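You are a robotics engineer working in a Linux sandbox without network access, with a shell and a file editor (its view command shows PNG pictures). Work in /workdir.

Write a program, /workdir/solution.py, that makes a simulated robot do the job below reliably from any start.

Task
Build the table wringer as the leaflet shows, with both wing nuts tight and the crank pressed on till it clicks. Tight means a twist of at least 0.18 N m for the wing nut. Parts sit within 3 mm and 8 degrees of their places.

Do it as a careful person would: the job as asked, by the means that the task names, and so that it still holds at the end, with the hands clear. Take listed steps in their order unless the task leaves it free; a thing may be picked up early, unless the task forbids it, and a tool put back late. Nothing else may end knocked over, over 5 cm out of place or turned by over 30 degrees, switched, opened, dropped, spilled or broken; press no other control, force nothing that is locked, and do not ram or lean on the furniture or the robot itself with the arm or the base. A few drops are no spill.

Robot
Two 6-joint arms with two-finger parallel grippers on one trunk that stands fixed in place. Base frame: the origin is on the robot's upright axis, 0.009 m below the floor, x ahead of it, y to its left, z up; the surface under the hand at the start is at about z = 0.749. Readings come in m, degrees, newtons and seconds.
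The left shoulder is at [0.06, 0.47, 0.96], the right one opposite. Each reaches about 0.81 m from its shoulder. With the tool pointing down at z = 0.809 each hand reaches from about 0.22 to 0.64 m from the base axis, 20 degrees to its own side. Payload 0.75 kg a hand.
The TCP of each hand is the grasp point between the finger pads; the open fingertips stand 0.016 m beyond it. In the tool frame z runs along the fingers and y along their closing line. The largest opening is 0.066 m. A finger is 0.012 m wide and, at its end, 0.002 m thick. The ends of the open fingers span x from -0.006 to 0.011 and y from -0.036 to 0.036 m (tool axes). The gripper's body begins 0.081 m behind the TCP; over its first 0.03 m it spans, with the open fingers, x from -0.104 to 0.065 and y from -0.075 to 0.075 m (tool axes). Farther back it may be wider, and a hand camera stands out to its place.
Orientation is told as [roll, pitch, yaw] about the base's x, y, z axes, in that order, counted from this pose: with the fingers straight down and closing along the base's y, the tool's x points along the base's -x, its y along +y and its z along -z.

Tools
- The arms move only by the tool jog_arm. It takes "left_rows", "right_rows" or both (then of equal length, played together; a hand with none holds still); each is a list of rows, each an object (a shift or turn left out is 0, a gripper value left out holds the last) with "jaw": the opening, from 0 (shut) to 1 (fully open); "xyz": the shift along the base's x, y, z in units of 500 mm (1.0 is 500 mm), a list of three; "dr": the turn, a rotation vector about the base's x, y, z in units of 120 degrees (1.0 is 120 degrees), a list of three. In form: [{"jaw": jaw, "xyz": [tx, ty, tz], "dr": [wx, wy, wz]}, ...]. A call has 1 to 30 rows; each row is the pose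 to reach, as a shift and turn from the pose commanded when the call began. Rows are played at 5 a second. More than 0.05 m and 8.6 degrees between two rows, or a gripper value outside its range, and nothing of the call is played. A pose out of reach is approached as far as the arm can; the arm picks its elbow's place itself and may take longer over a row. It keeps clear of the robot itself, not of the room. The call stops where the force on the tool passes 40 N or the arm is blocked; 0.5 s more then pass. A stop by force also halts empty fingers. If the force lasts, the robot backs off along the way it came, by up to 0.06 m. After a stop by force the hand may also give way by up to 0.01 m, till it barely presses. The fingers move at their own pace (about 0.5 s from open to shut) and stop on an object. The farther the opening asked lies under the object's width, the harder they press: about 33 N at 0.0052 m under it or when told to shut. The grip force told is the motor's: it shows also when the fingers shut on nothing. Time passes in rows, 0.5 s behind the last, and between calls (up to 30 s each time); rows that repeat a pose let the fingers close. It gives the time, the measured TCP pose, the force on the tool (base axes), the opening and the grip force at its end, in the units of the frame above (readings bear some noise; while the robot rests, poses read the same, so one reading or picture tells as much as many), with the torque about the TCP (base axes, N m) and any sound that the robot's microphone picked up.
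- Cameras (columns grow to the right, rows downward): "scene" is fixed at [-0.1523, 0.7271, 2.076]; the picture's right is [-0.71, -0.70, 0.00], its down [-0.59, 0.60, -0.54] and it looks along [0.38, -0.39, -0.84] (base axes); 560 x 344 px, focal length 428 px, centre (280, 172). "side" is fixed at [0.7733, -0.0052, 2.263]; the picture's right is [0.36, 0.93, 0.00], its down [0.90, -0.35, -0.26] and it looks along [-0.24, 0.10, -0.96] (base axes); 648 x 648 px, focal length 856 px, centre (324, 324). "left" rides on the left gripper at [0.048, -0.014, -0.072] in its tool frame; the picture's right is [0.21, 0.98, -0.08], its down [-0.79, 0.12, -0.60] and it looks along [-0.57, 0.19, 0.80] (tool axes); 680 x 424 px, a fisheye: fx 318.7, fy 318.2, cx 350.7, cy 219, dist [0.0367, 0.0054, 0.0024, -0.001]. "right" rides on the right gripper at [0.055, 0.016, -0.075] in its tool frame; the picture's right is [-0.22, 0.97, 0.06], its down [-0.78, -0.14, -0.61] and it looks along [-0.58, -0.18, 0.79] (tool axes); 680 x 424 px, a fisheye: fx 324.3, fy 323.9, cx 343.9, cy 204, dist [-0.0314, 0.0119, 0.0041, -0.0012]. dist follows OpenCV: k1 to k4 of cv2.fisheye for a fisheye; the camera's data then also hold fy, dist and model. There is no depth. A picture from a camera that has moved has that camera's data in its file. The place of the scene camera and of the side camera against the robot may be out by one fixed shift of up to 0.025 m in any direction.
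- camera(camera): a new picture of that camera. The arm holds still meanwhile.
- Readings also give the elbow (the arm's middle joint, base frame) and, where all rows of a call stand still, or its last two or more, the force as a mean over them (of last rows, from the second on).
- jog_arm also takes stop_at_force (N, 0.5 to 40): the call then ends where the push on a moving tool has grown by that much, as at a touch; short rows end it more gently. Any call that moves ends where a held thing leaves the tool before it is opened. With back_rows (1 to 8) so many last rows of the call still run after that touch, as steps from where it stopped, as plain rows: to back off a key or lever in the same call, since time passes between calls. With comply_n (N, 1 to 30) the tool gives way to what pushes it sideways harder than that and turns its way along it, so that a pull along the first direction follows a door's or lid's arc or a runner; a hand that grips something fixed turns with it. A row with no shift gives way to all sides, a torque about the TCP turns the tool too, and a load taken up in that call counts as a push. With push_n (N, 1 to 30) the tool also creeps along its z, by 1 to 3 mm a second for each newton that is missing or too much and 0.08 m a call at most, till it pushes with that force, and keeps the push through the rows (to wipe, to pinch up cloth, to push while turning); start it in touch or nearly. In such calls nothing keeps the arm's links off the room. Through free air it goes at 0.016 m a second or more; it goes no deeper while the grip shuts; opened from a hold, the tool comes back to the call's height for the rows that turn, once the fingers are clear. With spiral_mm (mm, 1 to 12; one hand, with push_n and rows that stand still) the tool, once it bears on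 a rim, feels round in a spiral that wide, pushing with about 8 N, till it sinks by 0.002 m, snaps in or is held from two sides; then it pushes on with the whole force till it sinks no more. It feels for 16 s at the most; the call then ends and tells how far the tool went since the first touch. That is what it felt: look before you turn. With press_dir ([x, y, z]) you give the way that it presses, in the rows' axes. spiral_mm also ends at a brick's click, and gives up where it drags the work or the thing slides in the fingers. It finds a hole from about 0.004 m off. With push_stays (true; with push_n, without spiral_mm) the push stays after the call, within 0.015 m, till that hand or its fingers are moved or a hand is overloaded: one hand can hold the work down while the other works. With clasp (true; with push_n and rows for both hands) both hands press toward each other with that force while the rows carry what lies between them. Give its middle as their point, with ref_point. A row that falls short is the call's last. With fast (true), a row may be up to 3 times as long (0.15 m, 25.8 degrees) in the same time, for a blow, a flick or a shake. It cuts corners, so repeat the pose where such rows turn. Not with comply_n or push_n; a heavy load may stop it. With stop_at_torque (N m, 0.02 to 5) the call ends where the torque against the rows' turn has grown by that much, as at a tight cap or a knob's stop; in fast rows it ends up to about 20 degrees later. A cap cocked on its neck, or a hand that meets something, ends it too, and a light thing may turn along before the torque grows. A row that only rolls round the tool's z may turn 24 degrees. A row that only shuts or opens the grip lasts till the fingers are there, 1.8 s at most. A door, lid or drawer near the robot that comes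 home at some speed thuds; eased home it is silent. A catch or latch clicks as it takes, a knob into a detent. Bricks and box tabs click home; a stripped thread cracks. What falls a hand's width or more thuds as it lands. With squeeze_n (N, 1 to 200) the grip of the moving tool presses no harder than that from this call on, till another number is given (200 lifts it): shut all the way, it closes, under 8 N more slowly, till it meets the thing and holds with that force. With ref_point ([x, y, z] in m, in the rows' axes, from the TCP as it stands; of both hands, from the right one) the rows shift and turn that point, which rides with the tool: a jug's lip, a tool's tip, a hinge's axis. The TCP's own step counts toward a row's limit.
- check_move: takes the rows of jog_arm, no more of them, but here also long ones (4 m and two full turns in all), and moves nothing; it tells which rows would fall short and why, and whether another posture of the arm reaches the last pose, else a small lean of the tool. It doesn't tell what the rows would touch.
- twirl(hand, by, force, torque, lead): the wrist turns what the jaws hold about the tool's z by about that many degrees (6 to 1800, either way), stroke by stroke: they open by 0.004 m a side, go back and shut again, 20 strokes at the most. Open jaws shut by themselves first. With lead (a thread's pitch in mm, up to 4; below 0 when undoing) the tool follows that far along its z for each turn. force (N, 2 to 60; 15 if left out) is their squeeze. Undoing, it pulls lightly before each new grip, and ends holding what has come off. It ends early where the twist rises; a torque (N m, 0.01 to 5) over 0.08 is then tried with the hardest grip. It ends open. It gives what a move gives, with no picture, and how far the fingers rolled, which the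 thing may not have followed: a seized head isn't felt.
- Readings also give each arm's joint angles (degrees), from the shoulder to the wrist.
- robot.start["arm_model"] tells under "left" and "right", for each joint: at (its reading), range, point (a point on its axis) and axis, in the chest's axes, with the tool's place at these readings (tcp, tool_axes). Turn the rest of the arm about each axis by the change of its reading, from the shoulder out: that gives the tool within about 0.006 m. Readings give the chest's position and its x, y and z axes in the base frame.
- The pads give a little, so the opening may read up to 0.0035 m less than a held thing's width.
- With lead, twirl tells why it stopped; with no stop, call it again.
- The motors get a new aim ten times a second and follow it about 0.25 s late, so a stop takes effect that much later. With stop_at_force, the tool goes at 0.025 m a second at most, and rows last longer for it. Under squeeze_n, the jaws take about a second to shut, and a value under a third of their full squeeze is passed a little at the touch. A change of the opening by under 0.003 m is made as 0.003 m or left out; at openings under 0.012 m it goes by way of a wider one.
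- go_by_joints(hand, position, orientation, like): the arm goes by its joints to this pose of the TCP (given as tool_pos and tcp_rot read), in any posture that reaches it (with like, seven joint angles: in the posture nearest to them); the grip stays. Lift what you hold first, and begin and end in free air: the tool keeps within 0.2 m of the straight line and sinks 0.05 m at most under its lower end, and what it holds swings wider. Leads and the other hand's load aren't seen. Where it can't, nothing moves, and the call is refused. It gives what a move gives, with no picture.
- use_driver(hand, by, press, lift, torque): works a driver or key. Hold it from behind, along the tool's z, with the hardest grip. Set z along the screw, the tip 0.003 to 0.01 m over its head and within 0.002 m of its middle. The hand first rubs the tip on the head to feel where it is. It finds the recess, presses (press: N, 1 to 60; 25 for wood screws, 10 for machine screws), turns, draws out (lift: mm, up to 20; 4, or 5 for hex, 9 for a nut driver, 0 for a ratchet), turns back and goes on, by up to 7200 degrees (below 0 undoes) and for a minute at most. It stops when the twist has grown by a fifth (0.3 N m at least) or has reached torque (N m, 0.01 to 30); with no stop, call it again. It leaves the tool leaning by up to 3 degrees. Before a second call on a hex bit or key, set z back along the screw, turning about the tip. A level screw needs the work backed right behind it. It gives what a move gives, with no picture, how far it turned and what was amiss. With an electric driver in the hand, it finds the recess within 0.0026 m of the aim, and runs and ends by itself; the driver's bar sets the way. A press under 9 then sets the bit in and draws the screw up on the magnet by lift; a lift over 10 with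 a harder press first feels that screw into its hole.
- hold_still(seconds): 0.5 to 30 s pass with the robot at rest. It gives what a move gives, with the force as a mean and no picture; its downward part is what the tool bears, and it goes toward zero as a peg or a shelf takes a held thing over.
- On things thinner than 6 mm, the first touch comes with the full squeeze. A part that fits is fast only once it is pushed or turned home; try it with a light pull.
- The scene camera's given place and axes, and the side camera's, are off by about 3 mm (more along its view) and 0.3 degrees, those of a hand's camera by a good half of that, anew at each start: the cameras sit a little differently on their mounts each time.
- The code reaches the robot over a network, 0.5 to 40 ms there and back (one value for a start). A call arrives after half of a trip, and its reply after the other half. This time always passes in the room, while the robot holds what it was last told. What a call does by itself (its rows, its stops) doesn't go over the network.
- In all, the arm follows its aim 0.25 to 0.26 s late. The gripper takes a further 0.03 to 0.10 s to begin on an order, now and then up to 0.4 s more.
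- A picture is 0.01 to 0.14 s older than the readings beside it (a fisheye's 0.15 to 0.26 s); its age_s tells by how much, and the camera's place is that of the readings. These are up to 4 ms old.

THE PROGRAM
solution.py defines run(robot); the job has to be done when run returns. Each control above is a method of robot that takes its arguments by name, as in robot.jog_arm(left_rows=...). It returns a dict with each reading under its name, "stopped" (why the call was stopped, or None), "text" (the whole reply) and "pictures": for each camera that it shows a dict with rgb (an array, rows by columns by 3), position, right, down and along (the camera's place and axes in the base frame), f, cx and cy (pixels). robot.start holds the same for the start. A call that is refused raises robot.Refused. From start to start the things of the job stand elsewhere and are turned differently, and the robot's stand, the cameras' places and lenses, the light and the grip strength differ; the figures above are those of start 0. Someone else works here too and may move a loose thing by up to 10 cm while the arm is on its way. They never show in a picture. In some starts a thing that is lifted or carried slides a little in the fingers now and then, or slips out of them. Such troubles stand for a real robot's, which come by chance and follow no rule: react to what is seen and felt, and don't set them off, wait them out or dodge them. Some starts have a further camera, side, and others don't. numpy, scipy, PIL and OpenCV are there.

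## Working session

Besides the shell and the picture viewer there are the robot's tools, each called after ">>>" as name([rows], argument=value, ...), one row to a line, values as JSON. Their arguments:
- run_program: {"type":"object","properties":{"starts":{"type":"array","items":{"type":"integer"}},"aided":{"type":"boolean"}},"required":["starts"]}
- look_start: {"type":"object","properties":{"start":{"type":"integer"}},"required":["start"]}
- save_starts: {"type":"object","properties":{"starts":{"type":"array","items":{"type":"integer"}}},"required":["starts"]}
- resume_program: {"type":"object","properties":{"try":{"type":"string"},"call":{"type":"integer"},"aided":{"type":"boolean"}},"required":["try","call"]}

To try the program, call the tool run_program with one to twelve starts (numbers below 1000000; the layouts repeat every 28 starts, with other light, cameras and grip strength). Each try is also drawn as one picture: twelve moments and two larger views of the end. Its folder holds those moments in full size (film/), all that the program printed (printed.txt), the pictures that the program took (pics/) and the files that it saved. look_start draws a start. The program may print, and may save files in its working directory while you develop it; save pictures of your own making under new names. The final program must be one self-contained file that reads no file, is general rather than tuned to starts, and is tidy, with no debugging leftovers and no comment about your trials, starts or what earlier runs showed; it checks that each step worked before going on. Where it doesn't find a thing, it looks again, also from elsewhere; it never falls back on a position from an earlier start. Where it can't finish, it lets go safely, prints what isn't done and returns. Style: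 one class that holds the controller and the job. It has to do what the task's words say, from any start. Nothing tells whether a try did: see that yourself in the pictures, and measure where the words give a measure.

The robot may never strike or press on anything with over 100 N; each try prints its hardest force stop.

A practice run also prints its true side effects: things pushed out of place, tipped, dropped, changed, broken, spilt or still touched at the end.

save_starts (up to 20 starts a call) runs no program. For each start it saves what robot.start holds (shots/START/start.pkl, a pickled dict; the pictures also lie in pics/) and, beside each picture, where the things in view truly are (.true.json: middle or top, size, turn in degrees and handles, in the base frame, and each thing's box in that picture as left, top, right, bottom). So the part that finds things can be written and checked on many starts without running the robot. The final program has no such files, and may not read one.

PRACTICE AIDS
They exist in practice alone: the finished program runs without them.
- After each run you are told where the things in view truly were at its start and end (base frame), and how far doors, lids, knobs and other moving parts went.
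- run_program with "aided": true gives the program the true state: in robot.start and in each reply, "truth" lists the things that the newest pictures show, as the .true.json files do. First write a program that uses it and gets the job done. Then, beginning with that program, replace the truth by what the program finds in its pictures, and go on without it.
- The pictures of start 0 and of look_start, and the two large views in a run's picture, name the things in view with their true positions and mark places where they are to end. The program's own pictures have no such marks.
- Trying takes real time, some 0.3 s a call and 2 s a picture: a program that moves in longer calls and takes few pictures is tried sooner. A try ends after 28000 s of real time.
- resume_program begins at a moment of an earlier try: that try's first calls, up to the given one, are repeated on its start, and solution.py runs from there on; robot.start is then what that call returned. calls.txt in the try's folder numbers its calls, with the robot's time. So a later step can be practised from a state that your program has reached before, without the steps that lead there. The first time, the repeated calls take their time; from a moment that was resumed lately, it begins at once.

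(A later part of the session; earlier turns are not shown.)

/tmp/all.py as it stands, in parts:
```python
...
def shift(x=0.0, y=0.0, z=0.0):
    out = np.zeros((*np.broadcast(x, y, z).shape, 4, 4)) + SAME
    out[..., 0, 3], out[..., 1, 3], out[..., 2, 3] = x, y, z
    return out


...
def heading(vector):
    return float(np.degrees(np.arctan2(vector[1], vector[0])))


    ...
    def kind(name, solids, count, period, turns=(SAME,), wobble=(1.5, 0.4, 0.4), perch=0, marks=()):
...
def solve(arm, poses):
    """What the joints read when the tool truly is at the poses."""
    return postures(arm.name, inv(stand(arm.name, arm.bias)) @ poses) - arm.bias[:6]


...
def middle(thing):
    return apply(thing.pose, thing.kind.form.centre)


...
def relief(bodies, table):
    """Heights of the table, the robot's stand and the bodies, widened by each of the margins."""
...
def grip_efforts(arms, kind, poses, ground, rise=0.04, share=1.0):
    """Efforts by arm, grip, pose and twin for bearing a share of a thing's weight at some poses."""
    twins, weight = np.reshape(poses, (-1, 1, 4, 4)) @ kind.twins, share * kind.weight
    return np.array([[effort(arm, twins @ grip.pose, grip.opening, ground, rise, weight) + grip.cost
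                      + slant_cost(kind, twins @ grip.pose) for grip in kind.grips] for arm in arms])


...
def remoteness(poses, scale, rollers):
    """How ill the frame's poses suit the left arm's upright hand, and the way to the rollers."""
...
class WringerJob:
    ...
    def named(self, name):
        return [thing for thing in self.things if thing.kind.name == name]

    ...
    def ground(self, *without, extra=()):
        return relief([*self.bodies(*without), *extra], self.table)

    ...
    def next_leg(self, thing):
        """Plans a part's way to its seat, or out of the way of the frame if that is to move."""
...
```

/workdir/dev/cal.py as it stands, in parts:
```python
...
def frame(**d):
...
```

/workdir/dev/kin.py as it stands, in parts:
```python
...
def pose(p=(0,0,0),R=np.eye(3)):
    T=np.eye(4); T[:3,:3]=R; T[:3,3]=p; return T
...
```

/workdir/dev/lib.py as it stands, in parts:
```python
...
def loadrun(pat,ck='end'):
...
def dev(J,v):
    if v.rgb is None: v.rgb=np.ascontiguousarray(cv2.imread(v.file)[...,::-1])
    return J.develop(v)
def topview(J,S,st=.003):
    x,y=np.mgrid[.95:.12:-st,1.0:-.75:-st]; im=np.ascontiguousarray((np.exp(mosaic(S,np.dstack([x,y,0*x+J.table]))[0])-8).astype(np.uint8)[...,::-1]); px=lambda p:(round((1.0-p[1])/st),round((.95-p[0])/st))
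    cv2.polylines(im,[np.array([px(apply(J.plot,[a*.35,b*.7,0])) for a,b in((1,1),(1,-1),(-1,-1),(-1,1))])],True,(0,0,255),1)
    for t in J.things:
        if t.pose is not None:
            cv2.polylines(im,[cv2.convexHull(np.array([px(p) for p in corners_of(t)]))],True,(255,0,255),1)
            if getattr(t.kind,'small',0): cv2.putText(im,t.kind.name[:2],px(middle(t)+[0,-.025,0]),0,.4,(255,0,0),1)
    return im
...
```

```bash
cd /workdir; cat src/h_look.py
```

```text
    # ------------------------------------------------------------ looking

    def snap(self, arm):
        """Takes a picture once the arm is at rest; the camera's place tells where it has got to."""
        time.sleep(0.25)
        picture = self.robot.camera(camera=arm.name)["pictures"][arm.name]
        lens, camera = camera_of(picture)
        arm.joints = postures(arm.name, camera @ inv(arm.mount))
        arm.tool = biased(arm.name, arm.bias, arm.joints)
        return Record(hand=arm.name, lens=lens, joints=arm.joints, rgb=picture["rgb"], width=arm.width)

    def develop(self, view):
        arm = self.arms[view.hand]
        view.mount, view.blurred = arm.lens_shift @ arm.mount, {}
        view.pose = biased(arm.name, arm.bias, view.joints) @ view.mount
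        view.light = blur((view.rgb / np.float32(255)) ** 2.2, 0.7)
        view.odds = paint_odds(view.rgb, arm.tint)
        view.clear = clear_field(view.lens, view.rgb.shape[:2], view.mount, view.width)
        return view

    def look(self, arm):
        return self.develop(self.snap(arm))

    def tune_camera(self, arm, views):
        """Learns a camera's colour cast, and its true place from the open fingers in its view."""
        arm.tint = table_tint([view.rgb for view in views])
        for view in views[:4]:
            self.develop(view)
            view.pose, view.clear = view.mount, np.ones_like(view.clear)
        prior = expect(shape(finger_solids(views[0].width / MM), 1.0), SAME, (2, 2, 2, 0.1, 0.1, 0.1))
        arm.lens_shift = shift(*-fit(views[:4], prior, (), hunt(views[0], prior)).pose[:3, 3])

    def survey(self):
        """Views of the whole table from high up."""
        views = []
        for arm in self.arms.values():
            taken = []
            for outlook in OUTLOOKS:
                self.go_aloft(arm, outlook)
                taken.append(self.snap(arm))
            self.go_aloft(arm, PARKED)
            if arm.tint is None:
                self.tune_camera(arm, taken)
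            views += map(self.develop, taken)
        return views

    def inspect(self, spot, distance=0.2, ignoring=(), away_from=(), hands=HANDS):
        """A view of a spot from about a distance, from elsewhere than the given views.

        The more setbacks a step has met, the more the choice of the viewpoint varies.
        """
        ground, blocking, options = self.ground(), self.bodies(*ignoring), []
        way, slope, roll, far = np.reshape(np.meshgrid(
            np.arange(0, 360, 30), (12, 32, 52), np.arange(0, 360, 45), (1, 1.35, 1.8)), (4, -1))
        cameras = shift(*spot) @ rz(way) @ ry(slope) @ shift(z=distance * far) @ DOWN @ rz(roll)
        eyes = cameras[:, :3, 3]
        hidden = sum(cast_all([(form, shift(*-spot - aside) @ pose) for form, pose in blocking],
                              unit(eyes - spot))[0] < 1 for aside in SPOT_CORNERS)
        again = sum(np.exp(-8 * norm(unit(eyes - spot) - unit(view.pose[:3, 3] - spot)) ** 2)
                    for view in away_from)
        poorness = 4 * far + 2 * hidden + 6 * again + np.abs(slope - 25) / 20
        poorness += np.random.default_rng(self.setbacks).uniform(0, min(self.setbacks // 2, 3), len(eyes))
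        for arm in (self.arms[hand] for hand in hands):
            tools = cameras @ rx(-12) @ inv(arm.mount)
            clear = headroom(ground, apply_each(tools, finger_points(OPEN)))[:, 3] > 0.015
            cost = (effort(arm, tools, OPEN, ground, 0) + poorness
                    + np.where(clear, norm(solve(arm, tools) - arm.joints) / 60, np.inf))
            options.append((cost.min() + 2 * (arm is not self.busy), arm, tools[cost.argmin()]))
        cost, arm, tool = min(options, key=lambda option: option[0])
        if np.isinf(cost):
            raise Setback("no camera can get to see it")
        self.travel(arm, tool, OPEN)
        return self.look(arm)

    def sight(self, view, kind, pose, anchor, reaches=(6, 3, 2)):
        """A list with the sighting of a thing on the table, if the view shows it well."""
        prior = expect(kind.form, pose, (25, 25, 25, 4, 4, 4), view.pose, view.pose[:3, 3])
        found = fit([view], prior, reaches=reaches)
        self.trace("sight", view, Record(kind=kind, pose=pose), found) if kind.name == "crank" else 0
        if found.score < 0.33 or found.count < 600 * kind.form.radius:
            return []
        seen = inv(view.pose) @ found.pose @ inv(lie_of(kind, pose))
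        seen[:3, 3] /= self.scale
        play = np.diag(np.repeat([MM, np.radians(0.2)], 3) ** 2)
        if kind.name == "crank":   # it tells a place, but hardly a direction
            swing = np.hstack([np.cross(seen[:3, 3], np.eye(3)), np.eye(3)]) * np.radians(6)
            play += swing.T @ swing
        weights = np.linalg.inv(np.linalg.cholesky(np.linalg.inv(found.firmness) + play))
        return [Record(hand=view.hand, joints=view.joints, mount=view.mount, seen=seen, weights=weights,
                       name=kind.name, anchor=anchor, pose=found.pose, worth=found.score ** 3 * found.count)]

    def recalibrate(self, views=()):
        start = [*self.arms["left"].bias, *self.arms["right"].bias, self.table / MM, self.scale * 100]
        x, self.frame.pose = adjust(self.sightings, start)
        self.arms["left"].bias, self.arms["right"].bias = x[:22].reshape(2, 11)
        self.table, self.scale = x[22] * MM, x[23] / 100
        for view in views:
            view.pose = biased(view.hand, self.arms[view.hand].bias, view.joints) @ view.mount

    def find_frame(self, views):
        """Finds the frame in the survey, and with it the kit's scale and the table's height."""
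        self.frame = Record(kind=make_kinds(1.0)["frame"])
        spots = grid(0.015, self.table).reshape(-1, 3)
        rough = []
        for view in views:
            guess = sweep([view], self.frame.kind.form, np.eye(4), spots, range(0, 180, 10), 1)[0]
            if guess.score > 0.4:
                rough += self.sight(view, self.frame.kind, guess.pose, None, (25, 15, 10, 6, 3, 2))
        if not rough:
            raise Setback("the frame is nowhere to be seen")
        anchor = level(max(rough, key=lambda item: item.worth).pose, self.table)
        for item in rough:
            item.anchor = anchor
            if item.pose[:3, 0] @ anchor[:3, 0] < 0:
                item.seen, item.pose = item.seen @ rz(180), item.pose @ rz(180)
        self.sightings = [item for item in rough if norm(gap(item.pose, anchor) * [3, 3, 3, 1, 1, 1]) < 0.35]
        self.recalibrate(views)
        for _ in range(2):
            self.frame.kind = make_kinds(self.scale)["frame"]
            self.sight_frame(views)

    def sight_frame(self, views):
        """Fits the frame to each view anew, and calibrates the arms on that."""
        kind, pose = self.frame.kind, self.frame.pose
        self.sightings = [item for item in self.sightings if item.name != "frame"]
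        for view in views:
            prior = expect(kind.form, pose, (4, 4, 4, 1.2, 1.2, 0.8), view.pose, view.pose[:3, 3])
            self.sightings += self.sight(view, kind, stepped(prior, hunt(view, prior)), pose)
        self.recalibrate(views)

    def bodies(self, *without):
        return [(thing.kind.form, thing.pose) for thing in self.things
                if thing.pose is not None and not any(thing is other for other in without)]

    def named(self, name):
        return [thing for thing in self.things if thing.kind.name == name]

    def search_large(self, views, thing, lies=1):
        """The finds of a large thing in the views, the likeliest first."""
        kind, grey, others = self.kinds[thing.kind.name], self.named("grey roller")[0], self.bodies(thing)
        spots = grid(np.clip(kind.form.radius / 12, 0.005, 0.015), self.table)
        spots, yaws, sizes = spots[within(spots, self.plot, 0)], np.arange(0, kind.period, 5), [kind]
        room = 0.012
        if kind.name in ("crank", "bar") and thing.last_seen is not None:
            room, views = -0.015, [Record(**vars(view)) for view in views]
            for view in views:   # it may lean on the frame, which has the same paint
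                view.clear = bare_field(view, self.plot, self.table + DECK, others)
            if berth(thing.last_seen, corners_of(self.frame)) < 0.15:
                kind.wobble = (3, 7, 7)
        for other in self.things:
            if other is not thing and other.pose is not None and other.kind.name != "rest":
                spots = spots[berth(spots, corners_of(other)) > room]
        if kind.name == "cream roller":   # its long end is told apart later
            sizes = [Record(**{**vars(kind), "form": shape(roller_solids("cream", 156), self.scale, 4)})]
        if kind.name == "cream roller" and thing.last_seen is None:   # it shares the grey one's rest
            beside = [(x, side * y, 0) for x in (-8, 0, 8) for y in range(56, 113, 4) for side in SIDES]
            spots = apply(level(grey.pose, self.table), np.array(beside) * self.scale * MM)
            yaws = heading(grey.pose[:3, 0]) + np.arange(-24, 25, 2)
        if kind.name == "leaflet":
            spots, yaws = spots[spots[:, 0] > self.plot[0, 3]], np.arange(-110, -69, 5)
            sizes = [make_kinds(scale)["leaflet"] for scale in (0.92, 0.98, 1.04)]
        finds = [found for size in sizes for lie in size.lies[:lies]
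                 for found in find_large(views, size, lie, spots, yaws, others)]
        return sorted(finds, key=lambda found: -found.score)

    def below(self, point):
        """The spot under a point: on the table, or else on the frame's base or in its pan."""
        return np.append(point[:2], self.table + DECK * (berth(point, corners_of(self.frame)) < 0))

    def search_small(self, views, lies=1, height=0.0):
        """Looks closely at the busiest spots at a height until no small part is missing."""
        small = [thing for thing in self.things if thing.kind.small and not thing.placed]
        kinds, close = list({thing.kind.name: thing.kind for thing in small}.values()), []
        if all(thing.pose is not None for thing in small):
            return
        spots = busy_spots(views, grid(0.005, self.table + height), self.plot, self.bodies())
        spots = spots[berth(spots, corners_of(self.frame)) < (0 if height else np.inf)]
        spots = spots[np.min([norm((spots - place)[:, :2]) for place in SHOULDER.values()], 0) < 0.76]
        spots = list(spots[:4 + 2 * sum(thing.pose is None for thing in small)])
        while spots and any(thing.pose is None for thing in small):
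            spot = spots.pop(0)
            if any(berth(spot, corners_of(t)) < 0.006 for t in small if t.pose is not None):
                continue
            showing = [view for view in close if norm(view.pose[:3, 3] - spot) < 0.27
                       and unhidden(view, spot + 2.5 * SPOT_CORNERS, self.bodies(*small))[1].all()]
            close.append(showing[-1] if showing else self.inspect(spot))
            finds = identify(close[-1], kinds, lies, spot, self.bodies())[:1]
            if finds and 0.085 < finds[0].score < 0.17:
                close.append(self.inspect(spot, 0.15, away_from=close[-1:]))
                finds += identify(close[-1], kinds, lies, spot, self.bodies())[:1]
            for found in sorted(finds, key=lambda found: -found.score)[:1]:
                same = [thing for thing in small if thing.kind is found.kind]
                away = [0 if t.pose is None else norm(middle(t) - middle(found)) for t in same]
                if np.mean([f.score for f in finds]) > 0.125 and min(away, default=1) < 0.13:
                    same[np.argmin(away)].pose = found.pose

    def tell_ends(self, thing, views, trust=0.0):
        """Settles which way round a long thing lies; tells whether that is as it was thought to."""
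        kind, others = thing.kind, self.bodies(thing)
        views = best_views(views, kind.form, thing.pose, others, 6)
        shown = sum((marks_shown(view, kind, thing.pose, others) for view in views), np.zeros((2, 2)))
        for end in (*SIDES, *SIDES, None):
            lead = np.subtract(*shown[0] / (shown[1] + 5))
            if end is None or shown[1].min() > 20 and abs(lead) > 0.2:
                break
            views.append(self.inspect(apply(thing.pose, [end * 0.14, 0, kind.marks.centre[2]]),
                                      ignoring=[thing], away_from=views[-2:]))
            shown += marks_shown(views[-1], kind, thing.pose, others)
        self.trace("ends %.2f" % lead, None, thing, np.zeros(6))
        thing.pose = thing.pose @ rz(180 * (lead < -trust))
        return lead >= -trust

    def map_table(self):
        """Finds the frame, calibrates the arms on it, and finds the table and all else on it."""
        views = self.survey()
        self.find_frame(views)
        self.kinds = make_kinds(self.scale)
        self.capped_frame = shape(frame_solids() + bar_solids(POST_TOP), self.scale, 4)
        self.things = [self.frame]
        for kind in list(self.kinds.values())[1:]:
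            self.things += [Record(kind=kind, pose=None, last_seen=None, end=1, placed=False, seated=False,
                                   grudges=0, failures=0) for _ in range(kind.count)]
        self.plot = find_table(views, self.frame.pose[:3, 3], self.table)
        for arm in self.arms.values():
            arm.tint = tint_within([view for view in views if view.hand == arm.name], self.plot)
        views = [self.develop(view) for view in views]
        for name, least in (("leaflet", -1), ("bar", 0.65), ("grey roller", 0.65), ("cream roller", 0.4),
                            ("pan", 0.65), ("crank", 0.65)):
            thing = self.named(name)[0]
            for found in self.search_large(views, thing)[:1]:
                if found.score > least:
                    thing.kind, thing.pose = (found if name == "leaflet" else thing).kind, found.pose
                else:
                    self.confirm_large(views, thing)
            if thing.pose is None and "roller" in name:
                raise Setback(f"the {name} is nowhere to be seen")
            if name == "cream roller":
                grey = level(self.named("grey roller")[0].pose, self.table)
                aside = np.copysign(36 * self.scale * MM, (inv(grey) @ thing.pose)[1, 3])
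                self.named("rest")[0].pose = grey @ shift(y=aside)
        for drum in find_clutter(views, grid(0.01, self.table), self.plot, self.bodies()):
            if all(berth(middle(drum), apply(pose, form.corners)) > 0.04 for form, pose in self.bodies()):
                self.things.append(drum)
        self.study_crank(views)
        for lies in (1, 2):
            self.search_small(views, lies)
        for thing in self.things:
            if thing.pose is not None and thing.kind.marks:
                self.tell_ends(thing, views)
        return True

    def study_crank(self, survey):
        """Calibrates the right arm, which may be far from the frame, by looking round the crank."""
        crank, views = self.named("crank")[0], []
        if crank.pose is None:
            return
        kind, others, lie = crank.kind, self.bodies(crank), lie_of(crank.kind, crank.pose)
        anchor, spots = level(crank.pose @ inv(lie), self.table), grid(0.005, self.table)
        spots, yaws = spots[norm(spots - anchor[:3, 3]) < 0.05], heading(anchor[:3, 0]) + np.arange(-9, 10, 3)
        with suppress(Setback):
            for _ in range(7):
                views.append(self.inspect(middle(crank), 0.2, [crank], views, ["right"]))
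                finds = find_large(views[-1:], kind, lie, spots, yaws, others)
                for found in sorted(finds, key=lambda found: -found.score)[:1]:
                    self.sightings[:0] = self.sight(views[-1], kind, found.pose, anchor)
        self.recalibrate(survey)
        self.sight_frame(survey)
        views = [self.develop(view) for view in views[-2:]] or survey
        for found in find_large(views, kind, lie, spots, yaws, others)[:1]:
            crank.pose = found.pose

    def confirm_large(self, views, thing):
        """Looks more closely at the places where the views may show a large thing."""
        for guess in self.search_large(views, thing, 2)[:4]:
            view = self.inspect(middle(guess), 0.2 + thing.kind.form.radius / 2)
            for found in self.search_large([view], thing, 2)[:1]:
                if found.score > 0.6:
                    slid = track_along(view, found.kind, found.pose, self.bodies(thing))
                    thing.pose = (slid if "roller" in thing.kind.name else found).pose
                    return [view]
        return []

    def search_again(self, thing):
        """Looks for a lost part in its seat, round its last place, and then all over the table."""
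        views, places = [], [thing.last_seen] * 2 * (thing.last_seen is not None)
        outside = berth(places[0], corners_of(self.frame)) if places else np.inf
        if outside < 0 and not self.swept and thing.kind.name != "wing nut":
            thing.pose = self.frame.pose @ seat_of(thing.kind.name, thing.end, self.scale)
            with suppress(Setback):
                self.seat_error(thing)
                thing.placed = True
                return
            thing.pose = None
        if outside < 0.1:
            places += [apply(self.frame.pose, [0.07 * x, 0.015 * y, DECK]) for x in SIDES for y in SIDES]
        for place in (*places, None):
            views = self.survey() if place is None else [self.inspect(place, 0.3, away_from=views)]
            if thing.kind.small:
                for height in (0, DECK) if outside < 0.1 else (0,):
                    self.search_small(views, 4, height)
            else:
                views += self.confirm_large(views, thing)
            if thing.pose is not None:
                if thing.kind.marks:
                    self.tell_ends(thing, views)
                return
        raise Setback("it is nowhere to be seen")

    def lose(self, thing):
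        thing.last_seen, thing.pose = self.below(middle(thing)), None
        thing.grudges, thing.placed = 0, False

    def see_lying(self, view, thing):
        """Updates where a part lies from a view close over it; tells how well it shows."""
        kind, others = thing.kind, self.bodies(thing)
        if kind.small:
            finds = [track(view, lying(kind, thing.pose, 4, 7), others, 600)]
            spot = self.below(middle(thing))
            for guess in identify(view, [kind], 4 if finds[0].score < 0.22 else 1, spot, others)[:1]:
                if norm(gap(nearest_twin(kind, guess.pose, finds[0].pose), finds[0].pose)) > 0.004:
                    finds.append(fit([view], lying(kind, guess.pose, 2, 4), others, reaches=(3, 2)))
            found = max(finds, key=lambda f: merit(f) * (6 + max(f.pose[2, :3] @ thing.pose[2, :3], 0)))
        else:
            found = track_along(view, kind, thing.pose, others)
        self.trace("lying", view, thing, found)
        if found.score < 0.14 * kind.clarity or found.weakest < 0.08 * kind.clarity:
            self.lose(thing)
            raise Setback("it is not where it was")
        thing.pose = nearest_twin(kind, found.pose, thing.pose)
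        return found.score

    def see_frame(self, view, millimetres=3, degrees=1):
        """Where the frame is for the arm that took a view, with that arm's small errors."""
        bar = [thing for thing in self.named("bar") if thing.seated]
        form = self.capped_frame if bar else self.frame.kind.form
        prior = expect(form, self.frame.pose, (millimetres, millimetres, 2, 0.5, 0.5, degrees))
        found = track(view, prior, self.bodies(self.frame, *bar), 300 if millimetres < 4 else 1500)
        self.trace("frame", view, self.frame, found)
        strayed = norm(gap(found.pose, self.frame.pose) * [1, 1, 0, 0, 0, 0.1]) > 0.008
        if found.score < 0.15 and found.count > 40 or strayed and millimetres < 4 and view.hand == "left":
            self.frame_astray = True
            raise Setback("the frame is not where it was")
        return found.pose

    def find_frame_again(self):
        """Looks for the frame from farther off; the parts that are in it have moved along."""
        frame, views, spots = self.frame, [], grid(0.01, self.table)
        wringer = [frame, *(thing for thing in self.things if thing.kind.name in STAGES and thing.placed)]
        spots, others = spots[norm(spots - frame.pose[:3, 3]) < 0.16], self.bodies(*wringer)
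        yaws = heading(frame.pose[:3, 0]) + np.arange(-60, 61, 5)
        for _ in range(3):
            views.append(self.inspect(middle(frame), 0.3, wringer, views, ["left"]))
            finds = find_large(views[-1:], frame.kind, SAME, spots, yaws, others)
            finds = [track(views[-1], lying(frame.kind, guess.pose, 6, 2), others)
                     for guess in (frame, *finds)]
            found = max(finds, key=lambda found: found.score)
            self.trace("again", views[-1], frame, found)
            if found.score > 0.22:
                motion, self.frame_astray = level(found.pose, self.table) @ inv(frame.pose), False
                for thing in wringer:
                    thing.pose = motion @ thing.pose
                return
        raise Setback("the frame is nowhere to be seen")

    def see_load(self, arm, view):
        """Updates how a part sits in the fingers, where it may have slid."""
        thing, tips = arm.load, arm.tool @ TIP
        slack = np.array([2.5, 0.5, 2.5, 4 if thing.kind.name in ("pan", "crank") else 1.2,
                          6 if thing.kind.small else 3, 1.5])
        slips = (-0.009, 0, 0.009)
        if thing.kind.name in ("pan", "bar") and abs(arm.hold[0, 0]) > 0.7:   # its ends hardly show
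            slack[0], slips = 0.3, (0,)
        priors = [expect(thing.kind.form, arm.tool @ shift(x) @ arm.hold, slack * more, tips, tips[:3, 3])
                  for x, more in ((0, 1), *((x, (1.3, 1, 2, 1, 1.5, 1)) for x in slips))]
        finds = [track(view, prior, self.bodies(thing), 800) for prior in priors]
        found = max(finds, key=lambda found: merit(found) * (1 + 0.25 * (found is finds[0])))
        self.trace("load", view, thing, found)
        if found.score < 0.13 * thing.kind.clarity:
            raise Setback("it has slipped in the fingers")
        thing.pose, arm.hold = found.pose, inv(arm.tool) @ found.pose
```

```bash
cd /workdir; cat src/f_tow.py; sed -n 126,202p src/g_move.py; ls -d runs/*_start*/ck_plac* | sed 's/.*_start//; s/\/.*//' | sort -n | uniq | awk '{a[$1%28]=$1} END{for(i=0;i<28;i++) printf "%s ", a[i]}'
```

```text
# ---------------------------------------------------------------- towing the frame

GYRATION = 0.168   # how far from its middle the frame's friction acts, at the nominal scale


def towed(pose, post, targets, scale, steps=10):
    """The poses that the frame slides through while one post is pulled straight to each target."""
    yaw = np.full(len(targets), heading(pose[:3, 0]))
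    start, poses = apply(pose, post)[:2], []
    stride = (targets - start) / steps
    for i in range(1, steps + 1):
        for _ in range(3):
            lever = rz(yaw)[:, :2, :2] @ post[:2]
            twist = lever[:, 0] * stride[:, 1] - lever[:, 1] * stride[:, 0]
            yaw = yaw + np.degrees(twist / ((GYRATION * scale) ** 2 + post[:2] @ post[:2])) / 3
        poses.append(shift(*(start + i * stride).T, pose[2, 3]) @ rz(yaw) @ shift(*-post[:2]))
    return np.stack(poses, 1)


def remoteness(poses, scale, rollers):
    """How ill the frame's poses suit the left arm's upright hand, and the way to the rollers."""
    posts = apply_each(poses, np.array([(end * CHEEK, y, 0) for end in SIDES for y in (0, STUD)])
                       * scale * MM)[..., :2]
    out = posts - SHOULDER["left"][:2]
    bearing = np.degrees(np.arctan2(out[..., 1], out[..., 0])).min(-1)
    beside = norm(posts[..., None, :] - rollers[:, :2]).min((-1, -2))
    excess = [(norm(out).max(-1) - 0.512) / 0.011, (0.29 - norm(out).min(-1)) / 0.015,
              (-42 - bearing) / 6, (0.15 - beside) / 0.015]
    return np.square(np.maximum(excess, 0)).sum(0)


def plan_tow(arm, frame, kinds, scale, fixed, loose, plot, rollers):
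    """Pulls that bring the frame into easy reach: for each, the post and the poses passed."""
    base = frame.kind.form.high
    rim = np.array([(x * base[0], y * base[1], 0) for x in np.linspace(-1, 1, 17)
                    for y in np.linspace(-1, 1, 9) if max(abs(x), abs(y)) == 1])
    strides = np.array([rz(way)[:2, 0] * length for way in range(0, 360, 15)
                        for length in (0.03, 0.06, 0.1, 0.15, 0.2, 0.26, 0.33)])
    seats = shift(0.005) @ seat_of("crank", 1, scale) @ turns_at_seat("crank")[:, None]
    cranks = seats @ np.array([grip.pose for grip in kinds["crank"].grips if grip.seats])
    anywhere = shift(0.6, 0, 0.7)
    alone = relief([(frame.kind.form, anywhere),
                    (kinds["bar"].form, anywhere @ shift(z=0.02) @ seat_of("bar", 1, scale))], anywhere[2, 3])
    usable = (clearance(alone, apply_each(anywhere @ cranks, PALM)) > 3) & (cranks[..., 2, 2] < -0.4)
    cranks, swings = cranks[usable], (swing_cost(seats) * usable)[usable]
    cranks, clamps = np.array([cranks, shift(0.05) @ cranks]), clamp_paths(scale)[:, [0, -1]]
    prods = rz(180) @ shift(0.175 * scale, 0, 0.08 * scale) @ PRODS

    def final_cost(pose):
        return (remoteness(pose, scale, rollers)
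                + min(30, (effort(arm, pose @ cranks, 0.04, fixed, 0.015).max(0) + swings).min())
                + min(40, effort(arm, pose @ clamps, OPEN, fixed, 0).max(1).min()) / 2
                + min(40, effort(arm, pose @ prods, 0, fixed, 0).min()) / 3)

    def pulls(pose, end):
        post = np.array([end * CHEEK, 0, 0]) * scale * MM
        paths = towed(pose, post, apply(pose, post)[:2] + strides, scale)
        points = apply_each(paths, rim)
        free = (headroom(fixed, points) > -2 * MM).sum(-1)
        free_now = (headroom(fixed, apply(pose, rim)) > -2 * MM).sum()
        squeeze = np.array([9, 4, 1.5, 0.5, 0.15, 0, 0])
        cost = (np.maximum(squeeze[free] - squeeze[free_now] * 0.6 ** np.arange(10), 0).sum(1)
                + 3 + 6 * norm(strides) + 2.5 * (headroom(loose, points)[..., 3] < -2 * MM).mean(1)
                + np.where(within(points, plot, 0.01).all((1, 2)), 0, np.inf))
        out = apply_each(paths, post[None])[:, :, 0, :2] - SHOULDER[arm.name][:2]
        arm_of_force = np.abs((out[..., ::-1] * [1, -1] * unit(strides)[:, None]).sum(-1))
        cost += 12 * np.maximum(arm_of_force * norm(out) / 0.49 ** 2 - 1, 0).max(1)
        grips = rz(90 - 90 * end) @ np.array([grip.pose for grip in frame.kind.grips])
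        room = np.minimum(leeway(solve(arm, paths[:, 3::3, None] @ grips)).min(1),
                          leeway(solve(arm, pose @ grips))).max(1)
        return paths, cost + np.where(room > 0, 4 * np.exp(-np.maximum(room, 0) / 6), np.inf)

    beam = [Record(pose=frame.pose, cost=0.0, pulls=[])]
    best = final_cost(frame.pose), []
    for _ in range(4):
        options = []
        for node, end in ((node, end) for node in beam for end in SIDES):
            paths, costs = pulls(node.pose, end)
            hope = node.cost + costs + 2 * np.sqrt(remoteness(paths[:, -1], scale, rollers))
            options += [Record(pose=paths[i, -1], cost=node.cost + costs[i], hope=hope[i],
                               pulls=[*node.pulls, Record(end=end, poses=paths[i])])
                        for i in np.flatnonzero(node.cost + costs < best[0])]
        beam = []
        for node in sorted(options, key=lambda node: node.hope)[:400]:
            apart = [norm(apply(node.pose - other.pose, rim[::8])).max() for other in beam]
            if len(beam) < 24 and min(apart, default=1) > 0.045:
                beam.append(node)
            if node.cost + remoteness(node.pose, scale, rollers) < best[0]:
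                best = min(best, (node.cost + final_cost(node.pose), node.pulls), key=lambda b: b[0])
    return best
        return self.follow(arm, rows[1:], **options)

    def settle(self, arm, pose, millimetres, tries):
        """Corrects the tool until it is within some millimetres of a pose, sideways above all."""
        for _ in range(tries):
            error = gap(pose, arm.tool)
            if norm(error[3:]) < np.radians(0.7 * millimetres):
                error[3:] = 0
            if norm(error * [1, 1, 0.35, 0.03, 0.03, 0.03]) < millimetres * MM:
                return
            goal = solve(arm, moved(arm.tool, error))
            self.follow(arm, paced(arm.name, np.linspace(arm.aim, goal, 3), 0.015))

    def push(self, arm, tools, forces, rows=3):
        """Takes the tool through poses, leading the soft joints so that the fingertips exert forces."""
        path = [arm.aim]
        for joints, force in zip(solve(arm, np.reshape(tools, (-1, 4, 4))), np.reshape(forces, (-1, 3))):
            levers = levers_of(arm.name, joints)
            led = joints + np.degrees(levers @ force / STIFFNESS)
            most = np.degrees(MOST_LEAD / max(norm(levers[0]), 0.49))
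            led[0] = np.clip(led[0], arm.joints[0] - most, arm.joints[0] + most)
            path.extend(np.linspace(path[-1], led, 1 + rows + int(np.abs(led - path[-1]).max() / 2))[1:])
        return self.follow(arm, path[1:], free=False)

    def shove(self, arm, goal, way, most):
        """Presses along a way towards a pose, just hard enough to make headway, and then eases off.

        Pressed harder, the thing would break loose and the soft arm would spring far past the goal.
        """
        levers = levers_of(arm.name, arm.joints)
        give = way @ (levers.T / STIFFNESS @ levers) @ way
        lead, headway, aside, left = 0, 0, np.zeros(3), gap(goal, arm.tool)[:3] @ way
        for _ in range(80):
            if left < 0.6 * MM or lead > min(MOST_LEAD, most * give):
                break
            if lead < 6 * give or headway < 0.25 * MM:
                lead += np.clip(0.8 * left, MM, max(1.5 * give, 2 * MM))
            if self.push(arm, shift(*aside - way * left) @ goal, way * lead / give, 3 + int(lead / give / 2)):
                break
            error = gap(goal, arm.tool)[:3]
            self.trace("prod F%.1f r%.0f/%.0f" % (lead / give, -way @ self.reply["left_ft_force"], norm(np.array(self.reply["left_ft_force"]))), None, self.frame, gap(inv(self.frame.pose) @ arm.tool, inv(self.frame.pose) @ goal))
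            headway, left = left - error @ way, error @ way
            lead, aside = max(lead - headway, 0), 0.6 * (aside + error - left * way)
        self.push(arm, arm.tool, way * min(0.15 * lead / give, 5), 5)

    def take_turn(self, arm):
        """Only one arm at a time leaves its parking place."""
        if self.busy is not None and self.busy is not arm:
            self.go_aloft(self.busy, PARKED)
        self.busy = arm

    def travel(self, arm, pose, opening=None):
        """Moves the tool to a pose by a route that keeps it and its load clear of everything."""
        self.take_turn(arm)
        goal = solve(arm, pose)
        if leeway(goal) < -4:
            raise Setback("it is out of reach")
        carried = finger_points(max(arm.width, opening or 0))
        if arm.load:
            carried = np.vstack([carried, apply(arm.hold, sketch(arm.load.kind.form))])
        route, clear = safest_route(arm, goal, carried, self.ground(arm.load))
        paces = np.array([9, 12, 14, 17, 22, 32, 40 if arm.load else 60]) * MM
        if self.follow(arm, paced(arm.name, route, minimum_filter1d(paces[clear], 5)), opening):
            raise Setback("the arm was stopped on its way")
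        if not arm.in_step:
            self.reset_command(arm, postures(arm.name, arm.command))

    def go_aloft(self, arm, outlook):
        """Goes to one of the poses high over the table."""
        azimuth, radius, tilt, roll = outlook
        side = OUTWARD[arm.name]
        pose = polar(arm.name, side * azimuth, radius, 1.08, tilt, side * roll)
        if arm.command is None:
            self.reset_command(arm, solve(arm, pose))
        else:
            self.travel(arm, pose, OPEN)
        self.busy = None if outlook is PARKED else arm
140 141 170 227 172 173 146 203 148 177 150 207 208 209 210 155 212 213 130 215 216 217 190 219 136 221 222 195 
```

```bash
cd /workdir/dev; cat > q40.py <<'E'
from lib import *
J,V,seen=loadrun('072_start212','crea1'); J.swept=[]
c=J.named('cream roller')[0]
J.things=[t for t in J.things if t.kind.name not in('bar','wing nut','bearing','pan')]
F=J.frame.pose.copy(); print(F[:3,3],heading(F[:3,0]))
R=np.array([middle(t) for t in J.things if 'roller' in t.kind.name])
for dx,dy in ((0,0),(0,.04),(0,.08),(0,.12),(0,.16),(.05,.08),(0.05,.12),(0.05,.2)):
    J.frame.pose=shift(dx,dy)@F; c.grudges=0
    leg=J.next_leg(c); print(dx,dy,remoteness(J.frame.pose,J.scale,R),leg.arm.name,leg.cost,None if leg.stop is None else (leg.stop[:3,3],leg.settled[:3,3],heading(leg.stop[:3,0])))
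E
python q40.py
```

```text
[0.46 0.36 0.75] -81.72352980604778
0 0 0.0 left 53.990970640863125 (array([0.32, 0.44, 0.77]), array([0.32, 0.44, 0.77]), 82.60538247799175)
0 0.04 0.0 right 36.57760849015354 (array([ 0.42, -0.09,  0.77]), array([0.45, 0.05, 0.77]), -100.17061710970218)
0 0.08 0.0 right 34.59049968424469 (array([ 0.44, -0.06,  0.77]), array([0.45, 0.07, 0.77]), -95.26677900853733)
0 0.12 0.0 right 34.010976329020856 (array([ 0.44, -0.06,  0.77]), array([0.45, 0.07, 0.77]), -95.26677900853733)
0 0.16 0.0 right 33.84595204731231 (array([ 0.44, -0.06,  0.77]), array([0.45, 0.07, 0.77]), -95.26677900853733)
0.05 0.08 0.08087793022561311 right 33.81257936402992 (array([ 0.44, -0.06,  0.77]), array([0.45, 0.07, 0.77]), -95.26677900853733)
0.05 0.12 0.0 right 33.813006130965526 (array([ 0.44, -0.06,  0.77]), array([0.45, 0.07, 0.77]), -95.26677900853733)
0.05 0.2 0.0 right 33.811797284686854 (array([ 0.44, -0.06,  0.77]), array([0.45, 0.07, 0.77]), -95.26677900853733)
```

```bash
cd /workdir/dev; cat > q41.py <<'E'
from lib import *
J,V,seen=loadrun('072_start227','end'); J.swept=[]
S=[dev(J,v) for v in V[:14]]
cv2.imwrite('/tmp/t.jpg',topview(J,S,.002))
c=J.named('pan')[0]; arms=list(J.arms.values())
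print(c.pose, J.scale)
print(grip_efforts(arms,c.kind,c.pose,J.ground(c))[0].min((1,2)))
print(grip_efforts(arms,c.kind,c.pose,relief([],J.table))[0].min((1,2)))
for t in c.kind.twins:
  for g in c.kind.grips[-4:]: print(solve(arms[0],c.pose@t@g.pose))
E
python q41.py;  grep -E "LEG|SETB|STEP|pulled|lift" ../runs/072_start227/out.txt | sed 's/  */ /g' | cut -c1-220 | uniq | head -20
```

```text
[[-0.36 -0.93  0.    0.68]
 [ 0.93 -0.36 -0.    0.8 ]
 [ 0.    0.    1.    0.75]
 [ 0.    0.    0.    1.  ]] 1.0711112570821077
[inf inf inf inf inf inf inf inf inf inf inf inf inf inf inf inf inf inf inf inf inf inf inf inf inf inf inf inf inf inf inf inf inf inf inf inf inf inf inf inf inf inf inf inf inf inf inf inf inf
 inf inf inf inf inf inf inf]
[  inf   inf   inf   inf   inf   inf   inf   inf   inf   inf   inf   inf   inf   inf   inf   inf   inf   inf   inf   inf   inf   inf   inf   inf   inf   inf   inf   inf   inf   inf   inf   inf   inf
   inf   inf   inf   inf   inf   inf   inf   inf   inf   inf   inf   inf   inf   inf   inf   inf   inf 15.65   inf 25.74   inf  8.33   inf]
[  41.43   68.71   41.63  -29.97   31.61 -141.58]
[ 41.32  69.55  39.21 -28.83  32.99  37.02]
[  35.18   82.07   11.09    5.79  127.41 -161.11]
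[ 35.12  82.28  11.09   5.72 127.22  18.77]
[ 20.86  82.26  11.09  -6.25 128.36   0.69]
[ 20.86  82.05  11.09  -6.26 128.57 180.68]
[20.17 60.37 57.98 -1.41 19.42 -2.48]
[ 20.15  59.96  59.58  -1.18  18.24 177.26]
 62 104 LEG bar left cost 5.4 at [487.7 695.2 757.3] tilt 0 [311.9 699.7 748.8]
 77 132 LEG pan left cost 9.4 at [471. 500.7 758.8] tilt 15 [611.5 776.2 748.8]
 121 190 pulled frame [ -1.2 -64.8 0. 0. 0. 2.5] 
 121 190 LEG wing left cost 2.0 at [208.4 554.6 757.3] tilt 35 odd
 163 254 pulled frame [-12.5 -89.4 0. 0. 0. 2.3] 
 163 254 LEG beari left cost 5.7 at [281.9 405.5 759.6] tilt 15 [414.2 229.4 748.8]
 177 278 LEG bar left cost 6.6 at [311.9 699.7 756.3] tilt 0 [359.3 821. 748.8]
 234 355 pulled frame [ 49. -44.2 0. 0. 0. -22.2] 
 246 373 LEG pan left cost 1.9 at [611.5 776.2 758.4] tilt 0 seat
 250 383 SETBACK it has just moved [fit_part>advance>grasp]
 252 386 LEG pan left cost 3.5 at [614.9 778.2 757.9] tilt 0 seat
 254 392 SETBACK it is not where it was [advance>grasp>see_lying]
 260 399 SETBACK no grip is within reach [fit_part>next_leg>relay]
 262 404 SETBACK no grip is within reach [fit_part>next_leg>relay]
 264 408 SETBACK no grip is within reach [fit_part>next_leg>relay]
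 266 411 SETBACK no grip is within reach [fit_part>next_leg>relay]
 268 415 SETBACK no grip is within reach [fit_part>next_leg>relay]
 270 419 SETBACK no grip is within reach [fit_part>next_leg>relay]
 272 422 SETBACK no grip is within reach [fit_part>next_leg>relay]
 274 426 SETBACK no grip is within reach [fit_part>next_leg>relay]
```

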